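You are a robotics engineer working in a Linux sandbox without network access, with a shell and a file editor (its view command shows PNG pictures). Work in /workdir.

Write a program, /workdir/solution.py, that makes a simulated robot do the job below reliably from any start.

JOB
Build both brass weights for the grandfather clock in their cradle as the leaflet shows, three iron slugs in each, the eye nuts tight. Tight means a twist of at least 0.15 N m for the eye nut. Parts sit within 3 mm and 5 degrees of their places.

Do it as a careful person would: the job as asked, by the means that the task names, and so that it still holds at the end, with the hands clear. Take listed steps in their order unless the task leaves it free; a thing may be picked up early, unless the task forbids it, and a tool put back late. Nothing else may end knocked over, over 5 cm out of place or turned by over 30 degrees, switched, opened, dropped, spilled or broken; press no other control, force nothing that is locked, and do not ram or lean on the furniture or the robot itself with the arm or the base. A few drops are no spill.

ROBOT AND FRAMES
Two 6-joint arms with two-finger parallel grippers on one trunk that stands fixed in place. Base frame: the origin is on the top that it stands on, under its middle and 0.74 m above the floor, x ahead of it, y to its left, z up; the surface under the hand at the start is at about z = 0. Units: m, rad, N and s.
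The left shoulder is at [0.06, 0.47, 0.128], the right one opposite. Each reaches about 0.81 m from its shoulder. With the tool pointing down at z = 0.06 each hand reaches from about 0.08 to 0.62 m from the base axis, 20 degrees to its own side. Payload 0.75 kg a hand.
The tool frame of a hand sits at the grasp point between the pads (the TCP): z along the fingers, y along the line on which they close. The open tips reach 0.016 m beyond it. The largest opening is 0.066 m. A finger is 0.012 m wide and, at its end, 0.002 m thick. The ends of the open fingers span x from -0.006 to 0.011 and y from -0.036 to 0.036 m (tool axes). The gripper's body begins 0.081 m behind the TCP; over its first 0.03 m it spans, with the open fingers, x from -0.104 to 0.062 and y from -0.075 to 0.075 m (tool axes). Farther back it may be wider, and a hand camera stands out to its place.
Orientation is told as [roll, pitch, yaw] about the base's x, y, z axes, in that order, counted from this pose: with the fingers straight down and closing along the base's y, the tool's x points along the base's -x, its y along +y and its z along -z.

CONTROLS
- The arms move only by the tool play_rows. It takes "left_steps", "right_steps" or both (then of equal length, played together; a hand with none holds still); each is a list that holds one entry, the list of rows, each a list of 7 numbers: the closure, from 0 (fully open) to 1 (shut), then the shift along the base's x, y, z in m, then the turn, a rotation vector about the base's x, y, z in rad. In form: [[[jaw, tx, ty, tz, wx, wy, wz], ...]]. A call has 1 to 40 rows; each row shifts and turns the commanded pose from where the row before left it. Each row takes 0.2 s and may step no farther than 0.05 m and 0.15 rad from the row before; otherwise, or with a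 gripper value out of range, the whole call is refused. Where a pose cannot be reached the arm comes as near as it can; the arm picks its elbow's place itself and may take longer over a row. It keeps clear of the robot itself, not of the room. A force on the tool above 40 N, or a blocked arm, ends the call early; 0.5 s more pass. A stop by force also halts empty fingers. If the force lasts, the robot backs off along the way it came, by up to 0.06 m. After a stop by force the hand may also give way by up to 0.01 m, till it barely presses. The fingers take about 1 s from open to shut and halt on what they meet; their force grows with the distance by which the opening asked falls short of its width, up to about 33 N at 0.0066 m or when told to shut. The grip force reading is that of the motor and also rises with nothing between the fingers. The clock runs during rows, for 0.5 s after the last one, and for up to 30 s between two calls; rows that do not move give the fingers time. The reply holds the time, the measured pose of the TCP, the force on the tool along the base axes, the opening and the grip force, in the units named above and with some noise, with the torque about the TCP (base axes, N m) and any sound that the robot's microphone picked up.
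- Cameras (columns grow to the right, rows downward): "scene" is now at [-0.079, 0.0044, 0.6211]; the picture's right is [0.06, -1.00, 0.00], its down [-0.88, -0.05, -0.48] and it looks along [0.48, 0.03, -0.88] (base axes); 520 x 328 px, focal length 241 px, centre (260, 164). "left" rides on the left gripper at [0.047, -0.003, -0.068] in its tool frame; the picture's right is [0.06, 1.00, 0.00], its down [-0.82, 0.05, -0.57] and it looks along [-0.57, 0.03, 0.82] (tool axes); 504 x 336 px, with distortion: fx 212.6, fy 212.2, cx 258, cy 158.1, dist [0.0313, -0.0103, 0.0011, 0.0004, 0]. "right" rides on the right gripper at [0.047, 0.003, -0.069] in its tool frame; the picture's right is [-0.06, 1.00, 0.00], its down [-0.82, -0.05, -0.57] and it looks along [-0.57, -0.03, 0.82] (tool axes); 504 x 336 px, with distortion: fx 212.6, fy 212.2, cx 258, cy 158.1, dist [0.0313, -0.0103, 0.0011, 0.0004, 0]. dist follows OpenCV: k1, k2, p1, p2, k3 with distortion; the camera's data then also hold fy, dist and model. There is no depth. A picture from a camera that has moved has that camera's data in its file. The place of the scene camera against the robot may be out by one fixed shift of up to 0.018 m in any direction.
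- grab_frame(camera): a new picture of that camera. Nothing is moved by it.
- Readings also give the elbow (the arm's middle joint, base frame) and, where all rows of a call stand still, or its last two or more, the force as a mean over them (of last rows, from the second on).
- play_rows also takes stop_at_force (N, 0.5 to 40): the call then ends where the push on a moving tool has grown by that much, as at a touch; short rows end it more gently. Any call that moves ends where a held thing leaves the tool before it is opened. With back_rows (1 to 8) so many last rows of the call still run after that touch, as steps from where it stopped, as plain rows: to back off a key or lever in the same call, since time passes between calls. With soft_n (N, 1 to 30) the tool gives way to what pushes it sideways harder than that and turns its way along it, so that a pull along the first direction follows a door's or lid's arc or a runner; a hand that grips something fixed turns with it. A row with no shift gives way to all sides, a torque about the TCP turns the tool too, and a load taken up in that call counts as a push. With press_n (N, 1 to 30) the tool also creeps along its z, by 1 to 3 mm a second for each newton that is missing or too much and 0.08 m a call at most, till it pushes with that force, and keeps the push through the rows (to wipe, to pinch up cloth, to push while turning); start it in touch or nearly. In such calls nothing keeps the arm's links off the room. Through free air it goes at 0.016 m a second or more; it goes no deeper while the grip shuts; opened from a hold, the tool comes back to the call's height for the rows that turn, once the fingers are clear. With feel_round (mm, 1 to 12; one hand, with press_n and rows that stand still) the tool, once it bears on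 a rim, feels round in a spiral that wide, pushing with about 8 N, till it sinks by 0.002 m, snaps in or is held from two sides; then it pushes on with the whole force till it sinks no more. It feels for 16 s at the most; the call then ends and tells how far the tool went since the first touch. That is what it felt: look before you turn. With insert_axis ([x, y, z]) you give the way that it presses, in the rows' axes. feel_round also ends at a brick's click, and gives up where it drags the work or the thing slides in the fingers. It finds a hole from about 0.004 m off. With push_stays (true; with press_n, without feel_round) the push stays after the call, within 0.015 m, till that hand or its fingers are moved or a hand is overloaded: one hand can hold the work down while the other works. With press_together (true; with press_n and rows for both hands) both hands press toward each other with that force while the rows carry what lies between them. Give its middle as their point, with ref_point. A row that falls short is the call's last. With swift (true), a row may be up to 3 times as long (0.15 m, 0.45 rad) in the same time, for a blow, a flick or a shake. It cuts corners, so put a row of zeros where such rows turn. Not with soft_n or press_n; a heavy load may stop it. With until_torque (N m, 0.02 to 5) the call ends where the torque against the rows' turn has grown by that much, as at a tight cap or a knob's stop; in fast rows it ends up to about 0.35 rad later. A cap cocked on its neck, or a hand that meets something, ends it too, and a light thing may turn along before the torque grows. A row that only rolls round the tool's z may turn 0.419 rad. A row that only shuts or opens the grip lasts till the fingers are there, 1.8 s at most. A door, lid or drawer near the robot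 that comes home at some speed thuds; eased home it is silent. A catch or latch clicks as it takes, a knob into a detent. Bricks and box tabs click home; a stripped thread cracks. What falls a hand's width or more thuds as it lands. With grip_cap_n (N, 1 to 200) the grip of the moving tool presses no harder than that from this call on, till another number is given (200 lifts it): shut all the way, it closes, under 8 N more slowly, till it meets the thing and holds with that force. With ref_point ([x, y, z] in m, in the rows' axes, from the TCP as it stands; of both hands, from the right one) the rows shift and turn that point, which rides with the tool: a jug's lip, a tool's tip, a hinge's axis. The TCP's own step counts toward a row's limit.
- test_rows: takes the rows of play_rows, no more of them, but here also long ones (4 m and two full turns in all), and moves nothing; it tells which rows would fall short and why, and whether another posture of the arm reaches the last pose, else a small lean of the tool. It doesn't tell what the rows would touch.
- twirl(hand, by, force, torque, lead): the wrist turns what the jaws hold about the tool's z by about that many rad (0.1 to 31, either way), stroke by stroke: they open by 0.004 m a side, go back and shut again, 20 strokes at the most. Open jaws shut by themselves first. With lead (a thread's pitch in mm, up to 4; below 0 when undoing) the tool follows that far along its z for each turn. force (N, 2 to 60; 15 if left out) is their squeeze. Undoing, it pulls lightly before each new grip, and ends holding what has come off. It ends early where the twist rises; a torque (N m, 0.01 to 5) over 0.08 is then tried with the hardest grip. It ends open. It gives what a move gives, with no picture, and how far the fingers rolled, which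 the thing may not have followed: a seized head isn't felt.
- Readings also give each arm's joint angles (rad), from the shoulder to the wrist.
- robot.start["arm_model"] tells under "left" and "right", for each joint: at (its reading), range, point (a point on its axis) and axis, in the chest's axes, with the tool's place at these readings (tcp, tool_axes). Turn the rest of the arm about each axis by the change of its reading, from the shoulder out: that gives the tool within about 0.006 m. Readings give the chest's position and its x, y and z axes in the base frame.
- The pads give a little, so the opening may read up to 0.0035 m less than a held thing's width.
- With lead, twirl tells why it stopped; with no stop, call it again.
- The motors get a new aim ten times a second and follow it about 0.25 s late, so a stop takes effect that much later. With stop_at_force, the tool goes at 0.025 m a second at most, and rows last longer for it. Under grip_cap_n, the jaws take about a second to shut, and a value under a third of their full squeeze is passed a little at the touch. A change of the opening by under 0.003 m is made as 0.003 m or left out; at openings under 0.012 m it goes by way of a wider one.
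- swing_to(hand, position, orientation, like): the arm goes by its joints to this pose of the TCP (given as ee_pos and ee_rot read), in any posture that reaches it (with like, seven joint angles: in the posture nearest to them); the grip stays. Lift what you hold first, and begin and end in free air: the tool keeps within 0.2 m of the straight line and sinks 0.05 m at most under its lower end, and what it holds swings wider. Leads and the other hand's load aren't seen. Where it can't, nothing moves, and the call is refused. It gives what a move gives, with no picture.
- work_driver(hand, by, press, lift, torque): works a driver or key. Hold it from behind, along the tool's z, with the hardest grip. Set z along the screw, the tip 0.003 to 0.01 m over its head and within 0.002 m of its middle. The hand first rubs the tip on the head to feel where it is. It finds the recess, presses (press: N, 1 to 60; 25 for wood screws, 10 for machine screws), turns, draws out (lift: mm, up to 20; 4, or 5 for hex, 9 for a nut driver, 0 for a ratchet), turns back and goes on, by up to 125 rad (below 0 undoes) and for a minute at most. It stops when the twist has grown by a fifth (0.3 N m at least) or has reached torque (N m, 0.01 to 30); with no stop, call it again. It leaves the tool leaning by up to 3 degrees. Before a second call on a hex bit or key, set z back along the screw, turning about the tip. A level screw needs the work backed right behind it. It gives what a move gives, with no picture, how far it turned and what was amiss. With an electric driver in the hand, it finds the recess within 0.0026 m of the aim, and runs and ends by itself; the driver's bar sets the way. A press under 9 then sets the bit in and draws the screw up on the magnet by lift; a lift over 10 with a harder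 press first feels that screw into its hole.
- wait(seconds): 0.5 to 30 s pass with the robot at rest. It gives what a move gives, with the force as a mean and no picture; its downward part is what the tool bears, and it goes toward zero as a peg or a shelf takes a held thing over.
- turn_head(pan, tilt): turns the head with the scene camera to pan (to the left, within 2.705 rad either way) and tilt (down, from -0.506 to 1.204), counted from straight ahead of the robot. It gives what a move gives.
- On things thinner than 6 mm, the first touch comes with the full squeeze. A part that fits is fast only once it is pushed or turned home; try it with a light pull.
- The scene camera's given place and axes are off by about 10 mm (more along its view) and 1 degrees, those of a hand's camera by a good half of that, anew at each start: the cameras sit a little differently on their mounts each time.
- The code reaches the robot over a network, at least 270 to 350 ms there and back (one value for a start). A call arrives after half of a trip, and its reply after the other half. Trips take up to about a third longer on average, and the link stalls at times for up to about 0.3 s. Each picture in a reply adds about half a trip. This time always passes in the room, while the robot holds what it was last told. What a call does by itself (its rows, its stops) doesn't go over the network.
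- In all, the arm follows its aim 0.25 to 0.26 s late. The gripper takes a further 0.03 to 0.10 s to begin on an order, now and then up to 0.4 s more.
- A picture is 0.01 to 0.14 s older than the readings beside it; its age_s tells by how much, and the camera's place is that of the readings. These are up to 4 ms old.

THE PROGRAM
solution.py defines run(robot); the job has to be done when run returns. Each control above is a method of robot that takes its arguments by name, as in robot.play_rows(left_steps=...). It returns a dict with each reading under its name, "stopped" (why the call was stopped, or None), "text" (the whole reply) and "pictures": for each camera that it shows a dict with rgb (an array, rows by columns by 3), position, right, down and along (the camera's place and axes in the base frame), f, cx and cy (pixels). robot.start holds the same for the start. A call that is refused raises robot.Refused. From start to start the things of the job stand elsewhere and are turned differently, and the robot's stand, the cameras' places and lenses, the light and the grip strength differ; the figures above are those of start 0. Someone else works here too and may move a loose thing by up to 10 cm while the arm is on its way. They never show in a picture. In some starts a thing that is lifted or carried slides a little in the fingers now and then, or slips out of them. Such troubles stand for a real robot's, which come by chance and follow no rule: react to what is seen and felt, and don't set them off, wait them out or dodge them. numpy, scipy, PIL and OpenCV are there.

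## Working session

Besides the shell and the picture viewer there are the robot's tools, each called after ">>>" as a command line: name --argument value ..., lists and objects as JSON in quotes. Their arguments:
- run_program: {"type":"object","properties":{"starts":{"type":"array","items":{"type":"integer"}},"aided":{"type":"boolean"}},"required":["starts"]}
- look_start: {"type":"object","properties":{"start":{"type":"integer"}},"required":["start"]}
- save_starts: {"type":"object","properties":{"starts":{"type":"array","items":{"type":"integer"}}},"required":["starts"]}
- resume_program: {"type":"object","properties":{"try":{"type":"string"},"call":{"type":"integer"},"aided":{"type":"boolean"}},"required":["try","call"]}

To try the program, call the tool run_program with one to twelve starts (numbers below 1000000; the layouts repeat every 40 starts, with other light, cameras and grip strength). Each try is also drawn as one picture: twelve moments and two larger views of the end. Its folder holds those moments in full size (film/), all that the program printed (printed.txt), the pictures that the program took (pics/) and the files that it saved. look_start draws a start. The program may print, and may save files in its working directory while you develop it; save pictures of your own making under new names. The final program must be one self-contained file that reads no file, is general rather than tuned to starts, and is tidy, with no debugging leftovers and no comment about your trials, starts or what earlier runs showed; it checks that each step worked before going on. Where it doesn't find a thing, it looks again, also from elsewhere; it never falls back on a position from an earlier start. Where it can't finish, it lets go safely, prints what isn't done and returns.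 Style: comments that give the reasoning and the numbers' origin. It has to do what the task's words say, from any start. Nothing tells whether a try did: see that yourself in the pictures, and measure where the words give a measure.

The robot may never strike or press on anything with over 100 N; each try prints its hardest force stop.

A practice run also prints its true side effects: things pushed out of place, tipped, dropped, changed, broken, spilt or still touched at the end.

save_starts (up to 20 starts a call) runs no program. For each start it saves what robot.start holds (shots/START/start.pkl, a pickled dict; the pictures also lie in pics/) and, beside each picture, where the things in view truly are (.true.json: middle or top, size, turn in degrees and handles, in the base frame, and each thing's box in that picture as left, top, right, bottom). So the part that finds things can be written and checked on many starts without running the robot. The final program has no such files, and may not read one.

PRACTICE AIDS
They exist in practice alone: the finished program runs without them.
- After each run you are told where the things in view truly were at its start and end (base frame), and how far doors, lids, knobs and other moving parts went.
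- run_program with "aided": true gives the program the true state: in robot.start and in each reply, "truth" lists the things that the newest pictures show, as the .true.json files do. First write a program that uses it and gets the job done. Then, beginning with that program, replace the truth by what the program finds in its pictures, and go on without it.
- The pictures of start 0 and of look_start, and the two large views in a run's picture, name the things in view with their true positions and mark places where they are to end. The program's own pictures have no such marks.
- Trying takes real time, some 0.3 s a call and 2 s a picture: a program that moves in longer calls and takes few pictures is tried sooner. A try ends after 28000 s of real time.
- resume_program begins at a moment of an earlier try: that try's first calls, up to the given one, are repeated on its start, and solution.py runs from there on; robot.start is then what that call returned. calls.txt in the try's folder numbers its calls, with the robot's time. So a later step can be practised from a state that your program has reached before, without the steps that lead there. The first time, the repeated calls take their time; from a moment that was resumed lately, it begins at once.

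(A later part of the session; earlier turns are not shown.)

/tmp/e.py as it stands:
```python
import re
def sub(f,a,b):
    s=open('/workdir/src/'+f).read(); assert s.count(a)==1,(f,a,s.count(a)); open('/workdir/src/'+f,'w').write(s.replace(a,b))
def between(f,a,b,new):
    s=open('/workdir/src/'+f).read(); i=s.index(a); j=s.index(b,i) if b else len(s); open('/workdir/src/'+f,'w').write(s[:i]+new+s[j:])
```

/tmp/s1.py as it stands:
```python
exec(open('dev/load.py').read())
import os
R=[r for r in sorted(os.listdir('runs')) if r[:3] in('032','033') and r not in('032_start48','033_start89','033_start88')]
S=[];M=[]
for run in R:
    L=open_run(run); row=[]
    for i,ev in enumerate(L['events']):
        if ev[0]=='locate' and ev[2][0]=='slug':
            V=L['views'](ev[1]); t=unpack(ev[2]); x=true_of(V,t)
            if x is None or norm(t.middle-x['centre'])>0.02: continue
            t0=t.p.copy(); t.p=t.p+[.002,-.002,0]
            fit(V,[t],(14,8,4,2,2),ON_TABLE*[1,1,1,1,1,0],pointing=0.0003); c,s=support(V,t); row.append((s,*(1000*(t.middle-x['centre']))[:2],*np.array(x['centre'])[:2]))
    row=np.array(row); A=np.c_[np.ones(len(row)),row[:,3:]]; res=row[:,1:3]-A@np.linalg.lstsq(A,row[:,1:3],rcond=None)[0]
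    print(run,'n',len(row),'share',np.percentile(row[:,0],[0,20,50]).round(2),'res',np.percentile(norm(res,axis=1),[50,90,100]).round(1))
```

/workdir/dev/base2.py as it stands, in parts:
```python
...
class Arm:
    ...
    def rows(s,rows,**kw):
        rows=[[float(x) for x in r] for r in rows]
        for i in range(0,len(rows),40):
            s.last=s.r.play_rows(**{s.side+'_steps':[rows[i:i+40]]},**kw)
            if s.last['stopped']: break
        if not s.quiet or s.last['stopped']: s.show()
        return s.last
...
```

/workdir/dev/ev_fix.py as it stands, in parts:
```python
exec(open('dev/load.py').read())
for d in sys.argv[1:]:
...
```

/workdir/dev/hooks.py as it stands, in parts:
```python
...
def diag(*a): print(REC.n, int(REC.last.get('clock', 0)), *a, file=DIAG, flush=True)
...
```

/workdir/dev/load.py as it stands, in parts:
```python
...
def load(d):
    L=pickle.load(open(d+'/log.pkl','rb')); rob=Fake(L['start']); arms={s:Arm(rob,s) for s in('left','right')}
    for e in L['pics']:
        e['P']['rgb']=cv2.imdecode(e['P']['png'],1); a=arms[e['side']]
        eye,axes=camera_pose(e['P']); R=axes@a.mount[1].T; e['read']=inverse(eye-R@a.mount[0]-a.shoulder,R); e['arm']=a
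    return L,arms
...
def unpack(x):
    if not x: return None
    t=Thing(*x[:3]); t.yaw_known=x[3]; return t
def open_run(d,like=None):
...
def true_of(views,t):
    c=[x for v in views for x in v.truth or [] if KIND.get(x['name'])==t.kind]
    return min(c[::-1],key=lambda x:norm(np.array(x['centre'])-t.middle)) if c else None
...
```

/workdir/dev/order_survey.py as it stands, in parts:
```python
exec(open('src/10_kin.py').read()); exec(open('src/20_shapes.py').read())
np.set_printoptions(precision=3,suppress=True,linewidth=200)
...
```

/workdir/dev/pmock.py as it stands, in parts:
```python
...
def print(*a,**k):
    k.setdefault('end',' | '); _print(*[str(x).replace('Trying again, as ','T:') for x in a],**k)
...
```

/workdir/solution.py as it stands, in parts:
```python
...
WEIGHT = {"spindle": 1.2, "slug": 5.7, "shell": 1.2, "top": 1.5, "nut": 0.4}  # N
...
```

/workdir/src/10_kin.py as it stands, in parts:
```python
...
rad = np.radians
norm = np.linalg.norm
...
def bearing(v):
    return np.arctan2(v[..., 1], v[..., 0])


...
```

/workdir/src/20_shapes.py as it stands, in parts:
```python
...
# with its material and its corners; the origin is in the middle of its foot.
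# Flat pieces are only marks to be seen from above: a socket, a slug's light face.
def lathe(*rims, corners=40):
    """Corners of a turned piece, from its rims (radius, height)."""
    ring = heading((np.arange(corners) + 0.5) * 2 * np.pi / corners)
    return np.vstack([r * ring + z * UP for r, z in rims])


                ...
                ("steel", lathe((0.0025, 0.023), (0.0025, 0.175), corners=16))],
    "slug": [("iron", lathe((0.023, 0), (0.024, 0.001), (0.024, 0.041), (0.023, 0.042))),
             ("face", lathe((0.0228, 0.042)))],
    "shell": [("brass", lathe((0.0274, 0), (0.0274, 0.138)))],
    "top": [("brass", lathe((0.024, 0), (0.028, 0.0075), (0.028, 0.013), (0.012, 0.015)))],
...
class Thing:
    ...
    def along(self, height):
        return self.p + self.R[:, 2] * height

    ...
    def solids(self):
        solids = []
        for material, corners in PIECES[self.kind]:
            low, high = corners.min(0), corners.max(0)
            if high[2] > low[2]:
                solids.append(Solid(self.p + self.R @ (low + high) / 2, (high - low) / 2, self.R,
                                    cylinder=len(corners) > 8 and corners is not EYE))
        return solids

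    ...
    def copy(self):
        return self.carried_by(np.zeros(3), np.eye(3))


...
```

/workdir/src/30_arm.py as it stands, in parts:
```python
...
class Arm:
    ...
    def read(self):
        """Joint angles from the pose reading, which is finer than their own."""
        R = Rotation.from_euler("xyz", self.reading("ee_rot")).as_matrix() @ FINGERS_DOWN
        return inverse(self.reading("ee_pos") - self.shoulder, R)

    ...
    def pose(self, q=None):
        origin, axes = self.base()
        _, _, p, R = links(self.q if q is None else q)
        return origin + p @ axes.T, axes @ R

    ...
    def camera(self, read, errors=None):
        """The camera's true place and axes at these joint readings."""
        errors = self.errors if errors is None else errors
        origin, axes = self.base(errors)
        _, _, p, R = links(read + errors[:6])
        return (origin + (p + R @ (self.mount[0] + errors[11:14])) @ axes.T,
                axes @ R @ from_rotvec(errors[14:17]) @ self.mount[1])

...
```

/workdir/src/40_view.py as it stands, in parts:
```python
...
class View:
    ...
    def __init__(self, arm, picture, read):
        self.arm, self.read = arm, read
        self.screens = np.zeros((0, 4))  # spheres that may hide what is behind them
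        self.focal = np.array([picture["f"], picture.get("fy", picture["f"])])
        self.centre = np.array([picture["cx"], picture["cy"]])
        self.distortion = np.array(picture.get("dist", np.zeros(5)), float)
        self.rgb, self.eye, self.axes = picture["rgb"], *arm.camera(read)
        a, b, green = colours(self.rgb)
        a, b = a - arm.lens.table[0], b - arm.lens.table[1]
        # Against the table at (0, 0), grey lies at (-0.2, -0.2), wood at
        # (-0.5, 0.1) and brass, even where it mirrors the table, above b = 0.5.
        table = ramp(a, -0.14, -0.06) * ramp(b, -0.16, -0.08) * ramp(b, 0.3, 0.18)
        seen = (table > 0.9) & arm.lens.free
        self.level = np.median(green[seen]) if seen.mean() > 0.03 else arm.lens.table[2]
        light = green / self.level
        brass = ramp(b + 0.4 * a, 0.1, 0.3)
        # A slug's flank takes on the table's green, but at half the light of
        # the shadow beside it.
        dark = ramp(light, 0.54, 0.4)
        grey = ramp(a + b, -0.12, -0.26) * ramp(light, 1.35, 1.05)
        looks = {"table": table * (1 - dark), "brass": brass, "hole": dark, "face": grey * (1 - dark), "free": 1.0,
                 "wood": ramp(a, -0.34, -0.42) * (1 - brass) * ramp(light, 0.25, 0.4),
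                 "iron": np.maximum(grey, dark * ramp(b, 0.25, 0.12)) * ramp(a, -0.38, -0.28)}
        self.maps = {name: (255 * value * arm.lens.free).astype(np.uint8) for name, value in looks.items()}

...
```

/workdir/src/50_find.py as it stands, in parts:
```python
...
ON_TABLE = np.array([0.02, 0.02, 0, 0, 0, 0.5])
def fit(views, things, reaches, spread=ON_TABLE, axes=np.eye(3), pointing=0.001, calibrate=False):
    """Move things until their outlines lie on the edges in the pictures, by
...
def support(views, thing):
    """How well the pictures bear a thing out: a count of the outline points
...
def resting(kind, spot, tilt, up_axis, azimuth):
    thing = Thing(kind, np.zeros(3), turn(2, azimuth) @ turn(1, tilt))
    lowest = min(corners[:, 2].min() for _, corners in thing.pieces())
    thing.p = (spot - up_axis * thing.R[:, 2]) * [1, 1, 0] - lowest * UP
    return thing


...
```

View /workdir/pics/dbg.png

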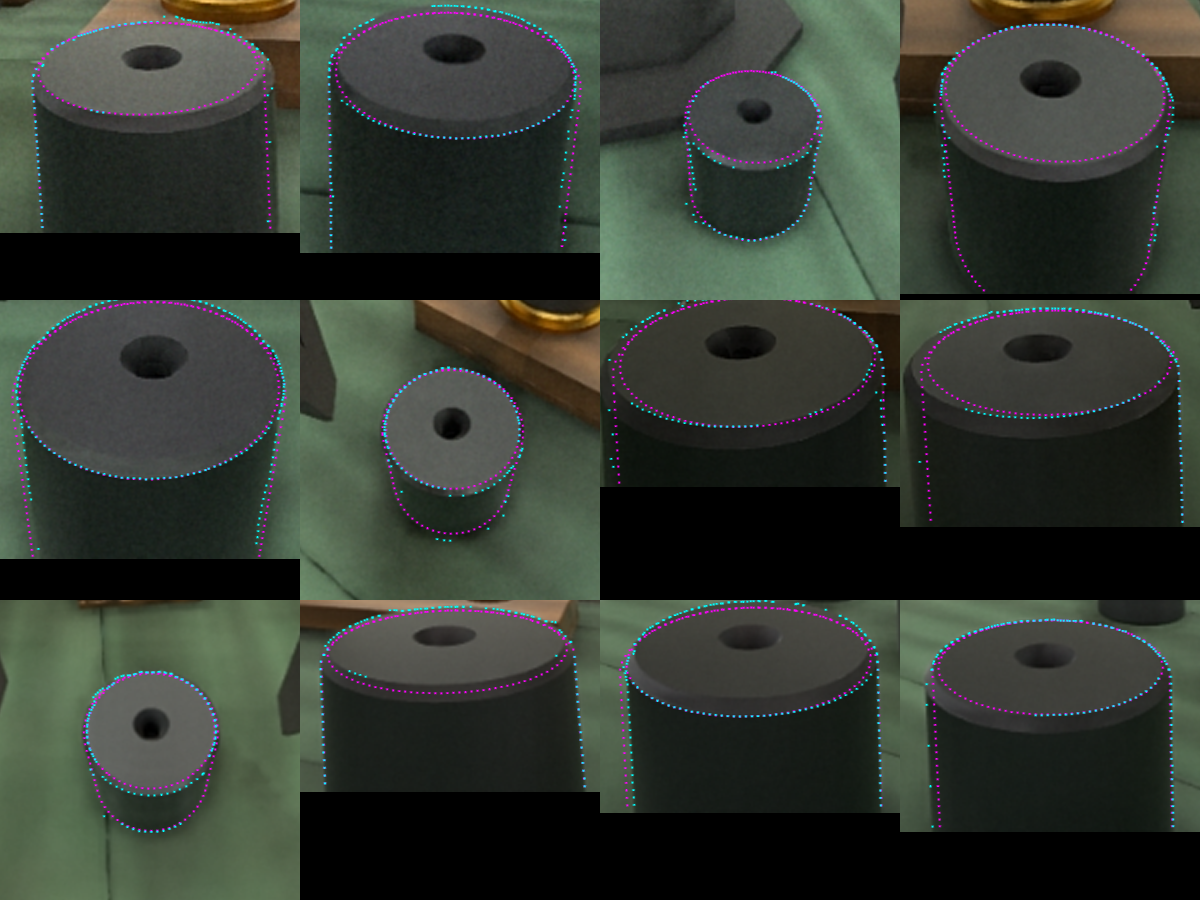

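```bash
cd /workdir && python - <<'EOF'
exec(open('/tmp/e.py').read())
between('20_shapes.py','    "slug": [("iron"','    "shell": [','''    "slug": [("iron", lathe((0.022, 0), (0.024, 0.002), (0.024, 0.04), (0.022, 0.042))),
             ("face", lathe((0.024, 0.04), (0.022, 0.042)))],
''')
sub('20_shapes.py','''            if high[2] > low[2]:''','''            if material not in ("hole", "face"):''')
sub('20_shapes.py','''# Flat pieces are only marks to be seen from above: a socket, a slug's light face.''','''# A hole and a face are only marks to be seen from above.''')
sub('40_view.py','''"face": grey * (1 - dark),''','''"face": grey,''')
EOF
OMP_NUM_THREADS=1 python /tmp/s1.py > /tmp/s1_new.txt; paste /tmp/s1_old.txt <(cut -d' ' -f4- /tmp/s1_new.txt)
```

```text
032_start47 n 12 share [0.59 0.83 0.88] res [0.7 1.1 2.3]	share [0.2  0.6  0.82] res [0.8 1.1 1.6]
032_start51 n 12 share [0.6  0.93 0.94] res [0.7 1.2 1.6]	share [0.16 0.78 0.94] res [0.4 0.7 0.8]
032_start53 n 8 share [0.27 0.51 0.69] res [1.5 2.7 2.8]	share [0.1  0.16 0.51] res [1.3 1.5 1.6]
032_start57 n 12 share [0.44 0.79 0.9 ] res [0.4 0.6 0.7]	share [0.41 0.65 0.81] res [0.4 0.5 0.5]
032_start73 n 15 share [0.51 0.67 0.91] res [0.7 0.9 1.1]	share [0.34 0.72 0.86] res [0.7 1.  1.1]
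032_start76 n 14 share [0.75 0.85 0.9 ] res [0.4 0.9 1.1]	share [0.57 0.74 0.81] res [0.5 1.7 2.2]
032_start82 n 14 share [0.43 0.82 0.88] res [0.6 1.1 1.3]	share [0.18 0.62 0.81] res [0.4 1.5 1.8]
033_start116 n 14 share [0.67 0.87 0.91] res [0.6 1.  1.2]	share [0.4  0.74 0.91] res [0.6 1.2 1.8]
033_start45 n 16 share [0.38 0.84 0.91] res [0.4 1.1 1.3]	share [0.44 0.75 0.92] res [0.5 0.9 1.2]
033_start67 n 18 share [0.07 0.3  0.64] res [0.7 1.7 2.2]	share [0.18 0.59 0.67] res [0.5 0.7 1. ]
033_start72 n 14 share [0.63 0.77 0.92] res [0.5 0.8 1.2]	share [0.46 0.73 0.9 ] res [0.6 0.9 1. ]
033_start79 n 14 share [0.07 0.83 0.92] res [0.4 1.  1. ]	share [-0.11  0.69  0.92] res [0.8 2.1 3.3]
033_start93 n 16 share [0.49 0.66 0.81] res [0.7 1.6 2.9]	share [0.04 0.5  0.75] res [0.8 1.3 1.9]
```

```bash
cd /workdir && cat > /tmp/s3.py <<'EOF'
exec(open('dev/load.py').read())
import os
R=[r for r in sorted(os.listdir('runs')) if r[:3] in('032','033') and r not in('032_start48','033_start89','033_start88')]
out={}
for run in R:
    L=open_run(run); rows={0:[],0.0003:[],0.001:[]}
    for i,ev in enumerate(L['events']):
        if ev[0]=='locate':
            V=L['views'](ev[1]); t0=unpack(ev[2]); x=true_of(V,t0)
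            if x is None or norm(t0.middle-x['centre'])>0.015: continue
            if t0.kind=='nut': t0=resting('nut',t0.along(0.018),rad(103),0.018,bearing(t0.R[:,2]))
            near=norm(V[0].eye-t0.middle)<0.14
            for sz in rows:
                t=t0.copy(); t.p=t.p+[.001,-.001,0]; V[0].eye,V[0].axes=V[0].arm.camera(V[0].read)
                fit(V,[t],(8,4,2,2) if near else (14,8,4,2,2),ON_TABLE*[1,1,1,1,1,t.kind=='nut' or not t.upright]+[0,0,sz,0,0,0],pointing=0.0003); c,s=support(V,t)
                rows[sz].append((list(WEIGHT).index(t.kind),near,s,*(1000*(t.middle-x['centre']))[:2],*np.array(x['centre'])[:2],1000*(t.p-t0.p)[2]))
    for sz,row in rows.items():
        row=np.array(row); A=np.c_[np.ones(len(row)),row[:,5:7]]; res=row[:,3:5]-A@np.linalg.lstsq(A,row[:,3:5],rcond=None)[0]
        out.setdefault(sz,[]).append(np.c_[row[:,:3],norm(res,axis=1),row[:,7]])
for k,kind in enumerate(WEIGHT):
  for near in (0,1):
    line=''
    for sz in out:
        a=np.vstack(out[sz]); a=a[(a[:,0]==k)&(a[:,1]==near)]
        if len(a): line+=' | n%d sh %s res %s z %s'%(len(a),np.percentile(a[:,2],[0,10,50]).round(2),np.percentile(a[:,3],[50,90,100]).round(1),np.percentile(a[:,4],[10,50,90]).round(1) if sz else '')
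    print(kind,near,line)
EOF
OMP_NUM_THREADS=1 python /tmp/s3.py | sed 's/  */ /g'
```

```text
spindle 0 | n27 sh [0.89 0.94 0.96] res [1. 1.5 1.6] z | n27 sh [0.89 0.94 0.96] res [0.9 1.3 1.7] z [-0.2 -0. 0.1] | n27 sh [0.89 0.94 0.96] res [1.1 1.9 2.2] z [-1.4 -0.3 0.8]
spindle 1 
slug 0 | n95 sh [0.5 0.67 0.92] res [0.6 1. 1.8] z | n95 sh [0.5 0.68 0.93] res [0.7 1.2 1.9] z [0.1 0.6 0.8] | n95 sh [0.52 0.69 0.93] res [1.2 2.1 3. ] z [0.7 1.7 2.7]
slug 1 | n84 sh [-0.48 0.22 0.72] res [0.8 1.8 3. ] z | n84 sh [0.45 0.67 0.92] res [1. 1.4 1.8] z [0.6 1.2 1.9] | n84 sh [0.45 0.67 0.92] res [1.1 1.7 2. ] z [0.7 1.5 2.3]
shell 0 | n38 sh [0.39 0.57 0.88] res [0.8 1.8 3. ] z | n38 sh [0.38 0.77 0.93] res [0.9 1.4 2.2] z [0.2 0.6 1. ] | n38 sh [0.39 0.83 0.92] res [1. 1.7 1.9] z [0.4 1.2 1.7]
shell 1 | n8 sh [0.4 0.45 0.56] res [2. 2.4 2.7] z | n8 sh [0.66 0.7 0.81] res [1.5 2. 2. ] z [0.5 0.6 1. ] | n8 sh [0.75 0.75 0.81] res [1.3 2.3 2.3] z [0.8 1.1 1.5]
top 0 | n29 sh [0.49 0.66 0.78] res [0.9 2.4 3.4] z | n29 sh [0.49 0.68 0.81] res [1. 2.4 3.4] z [-0. 0.1 0.3] | n29 sh [0.55 0.73 0.86] res [1.2 2.2 2.9] z [-0.2 1.3 2.2]
top 1 | n23 sh [0.34 0.41 0.62] res [1. 2.3 2.5] z | n23 sh [0.36 0.62 0.86] res [0.9 1.6 1.8] z [0.4 0.7 1.2] | n23 sh [0.76 0.89 0.94] res [1.4 2.2 2.3] z [1.5 2.3 3.1]
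nut 0 | n55 sh [-0.32 0.6 0.84] res [1.4 2.6 5.4] z | n55 sh [-0.29 0.62 0.83] res [1.4 2.7 5.5] z [-0. -0. 0.] | n55 sh [-0.27 0.48 0.82] res [1.6 3. 5.7] z [-0.6 -0.2 0. ]
nut 1 | n26 sh [0.1 0.6 0.85] res [1.4 3.3 3.5] z | n26 sh [0.1 0.44 0.85] res [1.4 3. 5.4] z [-0.1 0. 0.3] | n26 sh [0.08 0.46 0.86] res [1.4 3.8 5.9] z [-1.1 0.1 1. ]
```

```bash
cd /workdir && python - <<'EOF'
exec(open('dev/load.py').read())
L=open_run('033_start88')
for m in L['moves']:
    if 198<=m[0]<=253: print(m[0],m[1][0],m[5],'%.4f'%m[7],(L['arms'][m[1]].pose(m[4])[0]*1000).round(0),end=' | ')
print()
for n in range(27,34): print(L['pics'][n]['call'],[(t['centre'],t['tilt']) for t in L['pics'][n]['truth'] if t['name']=='weight spindle'])
EOF
grep -n "TEXT\|STOP" runs/033_start88/diag.txt | head; grep -B4 -A12 "STOP.*left the tool" runs/033_start116/diag.txt | cut -c1-170 | head -60
```

```text
198 r None 0.0657 [ 371. -267.  181.] | 200 r None 0.0657 [  53. -195.  209.] | 202 r None 0.0657 [ -37. -209.  220.] | 204 r None 0.0657 [ -22. -180.  221.] | 206 r None 0.0657 [ 257. -514.  222.] | 208 r None 0.0657 [ 174. -489.  210.] | 210 r None 0.0657 [ 252. -480.  218.] | 212 r None 0.0657 [ 216. -466.  308.] | 213 l None 0.0657 [143.  68. 178.] | 215 l None 0.0657 [267.   2. 216.] | 217 l None 0.0657 [236.  -9. 219.] | 219 l None 0.0657 [219. 470. 306.] | 220 r None 0.0657 [ 437. -260.  180.] | 222 r None 0.0657 [ 407. -119.  252.] | 224 r None 0.0657 [ 486. -242.  252.] | 226 r None 0.0657 [ 508. -374.  207.] | 228 r None 0.0657 [ 496. -465.  219.] | 230 r None 0.0657 [ 517. -450.  219.] | 232 r None 0.0657 [ 217. -467.  309.] | 233 l None 0.0657 [ 46. 307. 181.] | 235 l None 0.0657 [-37. 201. 217.] | 237 l None 0.0657 [ 25. 142. 206.] | 239 l None 0.0657 [266. 241. 219.] | 241 l None 0.0657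 [206. 309. 207.] | 243 l None 0.0657 [211. 189. 205.] | 245 l None 0.0657 [422. 247. 180.] | 247 l None 0.0657 [406. 137. 250.] | 249 l None 0.0657 [525. 272. 179.] | 251 l None 0.0657 [239. 513. 220.] | 253 l None 0.0657 [266. 491. 219.] | 
81 [([0.694, 0.171, 0.087], 0), ([0.492, 0.421, 0.087], 0)]
95 [([0.694, 0.171, 0.087], 0), ([0.376, 0.04, 0.255], 2)]
97 [([0.694, 0.171, 0.087], 0), ([0.375, 0.04, 0.257], 2)]
99 [([0.694, 0.171, 0.087], 0), ([0.375, 0.04, 0.258], 2)]
101 [([0.694, 0.171, 0.087], 0), ([0.375, 0.04, 0.26], 2)]
102 [([0.694, 0.171, 0.087], 0), ([0.375, 0.04, 0.26], 2)]
108 [([0.694, 0.171, 0.087], 0), ([0.367, 0.04, 0.111], 0)]
248 543    locate slug [184.4, 34.9, 0.0] sup 80 0.94 pics [60] err [-3.6, 2.9, -0.0] tilt 0.0/0 yaw 5.1/27.0
250 546    locate slug [183.0, 34.5, 0.0] sup 53 0.88 pics [61] err [-5.0, 2.5, -0.0] tilt 0.0/0 yaw 5.1/27.0
257 557    lower right give 2.12 left -0.6 err [-1.0, 0.0, -0.6] calls 5 12.4:-0.3,1.8/3 6.3:-1.1,2.9/4 4.0:-1.0,1.4/4 0.7:-1.0,0.2/3 -0.6:-1.0,0.0/3
259 561 PUT_ON right 0
260 563 STOP stopped in row 5 (right hand): the held thing left the tool; the commanded pose is now the measured one
261 564 TROUBLE the right arm was stopped: stopped in row 5 (right hand): the held thing left the tool; the commanded pose is now the measured one
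261 564 RECOVER
263 568 SEARCH
270 592 CHECKPOINT [1, 1]
270 592 PICK left slug[379.3, 215.7, -0.0] 
272 597    locate slug [379.7, 216.2, 0.0] sup 66 0.90 pics [65] err [-5.3, 4.2, 0.0] tilt 0.0/0 yaw 2.5/118.0
274 605    locate slug [378.2, 216.5, 0.0] sup 68 0.91 pics [66] err [-6.8, 4.5, 0.0] tilt 0.0/0 yaw 2.5/118.0
279 613    lower left give 1.41 left 0.0 err [-0.6, -1.2, 0.0] calls 4 15.3:0.0,-0.8/0 3.6:-1.0,-0.3/-1 1.4:-0.8,-0.7/-1 0.0:-0.6,-1.2/-0
281 617 PUT_ON left 1
285 626    measure slug [379.3, -55.4, 212.1] share 0.90 pics [67, 68] err [-2.7, 5.6, 0.1] tilt 0.2/0 yaw -40.1/75.0
285 626    in hand moved [-1.4, 0.6, -0.2] [0.3 0.3 0.4] refs [[0.2, 0.4, 0.2], [-0.2, 0.7, -0.1]]
305 658    lower left give 2.90 left 0.6 err [0.9, -0.3, 0.7] calls 18 155.9:-0.7,-1.0/-1 154.1:-1.0,-0.7/-0 150.2:-1.3,-0.8/-2 147.5:0.0,0.1/-2 145.4:0.5,-0.0/-2 121.1:0
--
641 1280    locate top [233.4, -510.6, 0.0] sup 30 0.71 pics [119] err [-0.6, -0.6, -0.5] tilt 0.0/0 yaw -16.5/109.0
644 1292    locate top [236.9, -507.6, 0.0] sup 33 0.51 pics [120] err [2.9, 2.4, -0.5] tilt 0.0/0 yaw -16.5/109.0
652 1304    lower right give 0.46 left -0.0 err [-0.4, -0.6, -0.0] calls 7 27.1:0.1,0.7/1 18.5:-0.1,1.7/-1 11.6:0.7,0.3/0 4.1:0.2,0.4/-1 3.4:0.6,-0.8/-0 1.3:-0.1,-0.3/-1 
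654 1308 PUT_ON right 1
655 1309 STOP stopped in row 1 (right hand): the held thing left the tool; the commanded pose is now the measured one
656 1310 TROUBLE the right arm was stopped: stopped in row 1 (right hand): the held thing left the tool; the commanded pose is now the measured one
656 1310 RECOVER
658 1314 SEARCH
664 1328 CHECKPOINT [6, 5]
664 1328 PICK right top[246.5, -506.6, 0.0] 
666 1332    locate top [246.1, -507.9, 0.0] sup 52 0.79 pics [124] err [1.1, 1.1, -0.5] tilt 0.0/0 yaw 8.2/106.0
668 1342    locate top [246.4, -506.9, 0.0] sup 34 0.75 pics [125] err [1.4, 2.1, -0.5] tilt 0.0/0 yaw 8.2/106.0
677 1355    lower right give 0.47 left -0.2 err [-0.1, 0.2, -0.2] calls 8 26.3:0.8,-0.2/0 18.3:-0.5,0.7/0 10.8:0.1,-0.4/0 5.0:-0.3,0.3/0 3.2:-1.1,1.4/0 2.3:0.4,1.2/1 0.7:
679 1358 PUT_ON right 1
683 1371    measure top [377.6, -55.5, 206.7] share 0.75 pics [126, 127] err [-2.3, 4.7, 1.2] tilt 1.7/1 yaw -39.1/64.0
683 1371    in hand moved [1.3, 0.5, 3.4] [ 0.2  1.6 -0. ] refs [[0.4, -0.2, 0.2], [0.2, 0.2, -0.4]]
700 1396    lower right give 2.38 left 1.0 err [0.0, -0.5, 1.2] calls 15 31.9:-0.6,-0.3/3 30.0:-1.0,-0.2/4 25.2:-1.1,-0.1/2 22.9:-0.5,0.6/2 20.2:-1.0,0.6/2 18.3:-0.5,0.5/
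```

```bash
cd /workdir && python - <<'EOF'
exec(open('dev/load.py').read())
L=open_run('033_start88')
for m in L['moves']:
    if 88<=m[0]<=107: print(m[0],m[1][0],m[5],'%.4f'%m[7],(L['arms'][m[1]].pose(m[4])[0]*1000).round(0),m[8][:3].round(0))
import os
for k,kind in enumerate(WEIGHT):
    a=[float(l.split('sup')[1].split()[1]) for r in os.listdir('runs') if r[:3] in('032','033') for l in open('runs/%s/diag.txt'%r) if 'in_place '+kind in l]
    print(kind,len(a),np.percentile(a,[0,5,25,50]).round(2))
EOF
sed -n 100,107p runs/033_start88/calls.txt; grep -h -A3 "stuck\|met something" runs/033_start{45,72}/diag.txt | head -0; grep -B6 "stuck" runs/033_start45/diag.txt | cut -c1-420;  grep -B7 "stuck\|met some" runs/033_start72/diag.txt | cut -c1-330
```

```text
88 l None 0.0290 [489. 422. 100.] [ 2. -0.  2.]
89 l None 0.0290 [489. 422.  97.] [ 0. -1.  2.]
90 l None 0.0290 [489. 422.  95.] [-0.  0.  2.]
91 l None 0.0046 [489. 422.  94.] [ 1. -0.  3.]
92 l spindle 0.0046 [487. 422. 201.] [-0.  1. -5.]
93 l spindle 0.0027 [375.  43. 261.] [ 0. -1. -5.]
94 r None 0.0657 [380. -55. 203.] [-4. -3. -1.]
96 r None 0.0657 [427. -37. 212.] [-9. -5. -2.]
98 r None 0.0657 [334. -86. 210.] [ 2. -0.  2.]
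100 r None 0.0657 [288. -68. 193.] [-1. -3. -0.]
103 r None 0.0657 [ 217. -469.  309.] [ 0. -0. -4.]
105 l spindle 0.0016 [377.  42. 211.] [-4.  2. -1.]
106 l None 0.0287 [376.  42. 211.] [-4.  2. -1.]
107 l None 0.0657 [381. 200. 220.] [ 7. -3.  2.]
spindle 27 [0.72 0.81 0.91 0.94]
slug 74 [0.64 0.71 0.8  0.85]
shell 23 [0.83 0.85 0.88 0.92]
top 22 [0.49 0.5  0.64 0.74]
nut 20 [0.72 0.72 0.77 0.82]
100 230.9 s play_rows
101 231.2 s grab_frame
102 231.7 s grab_frame
103 239.7 s play_rows
104 248.7 s play_rows
105 251.0 s play_rows
106 252.4 s play_rows
107 256.7 s play_rows
665 1273    locate top [345.5, -594.7, 0.0] sup 27 0.41 pics [113] err [-5.5, -1.7, -0.5] tilt 0.0/0 yaw 7.8/-23.0
670 1280    lower right give 0.88 left -0.5 err [-3.0, 0.8, -0.5] calls 4 18.9:-1.1,0.5/-1 6.2:-0.9,0.4/-0 4.3:-0.3,0.6/0 -0.5:-3.0,0.8/-2
672 1283 PUT_ON right 1
677 1298    measure top [372.2, -64.4, 215.5] share 0.71 pics [114, 115] err [-5.7, -3.6, 2.9] tilt 10.4/1 yaw -150.9/178.0
677 1298    in hand moved [1.4, 1.1, -6.7] [-1.5 10.3  1.3] refs [[-0.0, -0.3, 0.2], [-0.1, -1.1, 0.4]]
695 1323    lower right give 2.57 left 8.7 err [-2.3, -0.0, 8.7] calls 16 33.2:-1.3,0.7/4 27.4:-0.7,0.5/3 27.4:-0.4,0.4/5 27.4:0.1,0.8/8 26.6:0.4,1.2/9 26.5:0.4,1.0/12 26.4:0.2,0.7/14 25.8:0.7,0.9/16 25.3:1.0,1.2/18 19.9:-0.6,-0.7/15 12.6:-2.0,-1.5/10 8.7:-0.7,1.6/14 8.8:-0.2,2.0/18 8.8:-0.4,1.9/21 8.7:-0.7,2.0/25
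695 1323 TROUBLE the top stuck 9 mm above its place
236 558    measure spindle [376.2, -79.5, 166.8] share 0.92 pics [61, 62, 63, 64, 65] err [-5.5, 0.2, 0.3] tilt 0.7/0 yaw -20.0/15.0
236 558    in hand moved [-0.0, 0.4, -1.7] [ 0.  -0.8  0.2] refs []
236 558    boss err [-5.5, 0.2, 0.3] tilt 0.7/0 yaw 14.0/15.0
243 585    measure spindle [381.1, -78.1, 114.2] share 0.94 pics [66, 67, 68] err [-4.5, 0.9, 0.5] tilt 3.9/4 yaw 90.4/95.0
243 585    in hand moved [-0.2, -0.2, 0.3] [-0.7 -4.   0.8] refs [[-0.7, 0.0, -0.6]]
259 608    lower left give 3.07 left 10.3 err [-1.5, 1.9, 2.8] calls 12 17.8:-0.1,-0.1/-1 17.5:0.4,-0.1/1 16.8:0.4,-0.1/3 14.8:0.4,0.0/3 13.2:0.2,0.1/4 10.7:0.7,0.6/4 10.6:1.1,0.5/7 10.4:1.1,0.1/9 10.3:1.1,-0.4/11 10.4:1.2,-0.5/14 10.3:1.2,-0.6/16
272 625    lower left give 3.09 left 14.1 err [0.2, 0.8, 13.9] calls 8 18.1:-0.6,-0.4/-1 14.6:-0.6,-0.0/-2 14.2:0.5,-0.3/0 14.1:0.2,0.7/3 14.0:0.1,0.7/5 14.0:-0.0,-0.0/7 14.1:0.7,-1.7/10
272 625 TROUBLE the spindle stuck 14 mm above its place
--
425 900    in_place slug [374.0, 40.4, 74.8] sup 52 0.77 pics [90, 91] err [-5.0, 0.5, -0.2] tilt 0.3/0 yaw 160.4/118.0
425 900 CHECKPOINT [2, 3]
425 900 PICK left slug[136.5, 277.5, 0.0] 
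428 911    locate slug [135.9, 278.0, 0.0] sup 80 0.94 pics [92] err [-6.1, -0.0, -0.0] tilt 0.0/0 yaw 21.9/177.0
431 923    locate slug [135.4, 277.8, 0.0] sup 81 0.94 pics [93] err [-6.6, -0.2, -0.0] tilt 0.0/0 yaw 21.9/177.0
434 928 TEXT left hand out of reach, approached as far as the arm can: row 2 (row 2: the arm would meet the robot's body; short by 0.005 m and 0.0 rad)
435 929    lower left give 0.60 left 21.9 err [0.2, -0.1, 23.4] calls 3 24.7:0.0,-0.1/-0 21.9:-0.4,-0.3/6
435 929 TROUBLE the fingers met something on their way to a slug
```

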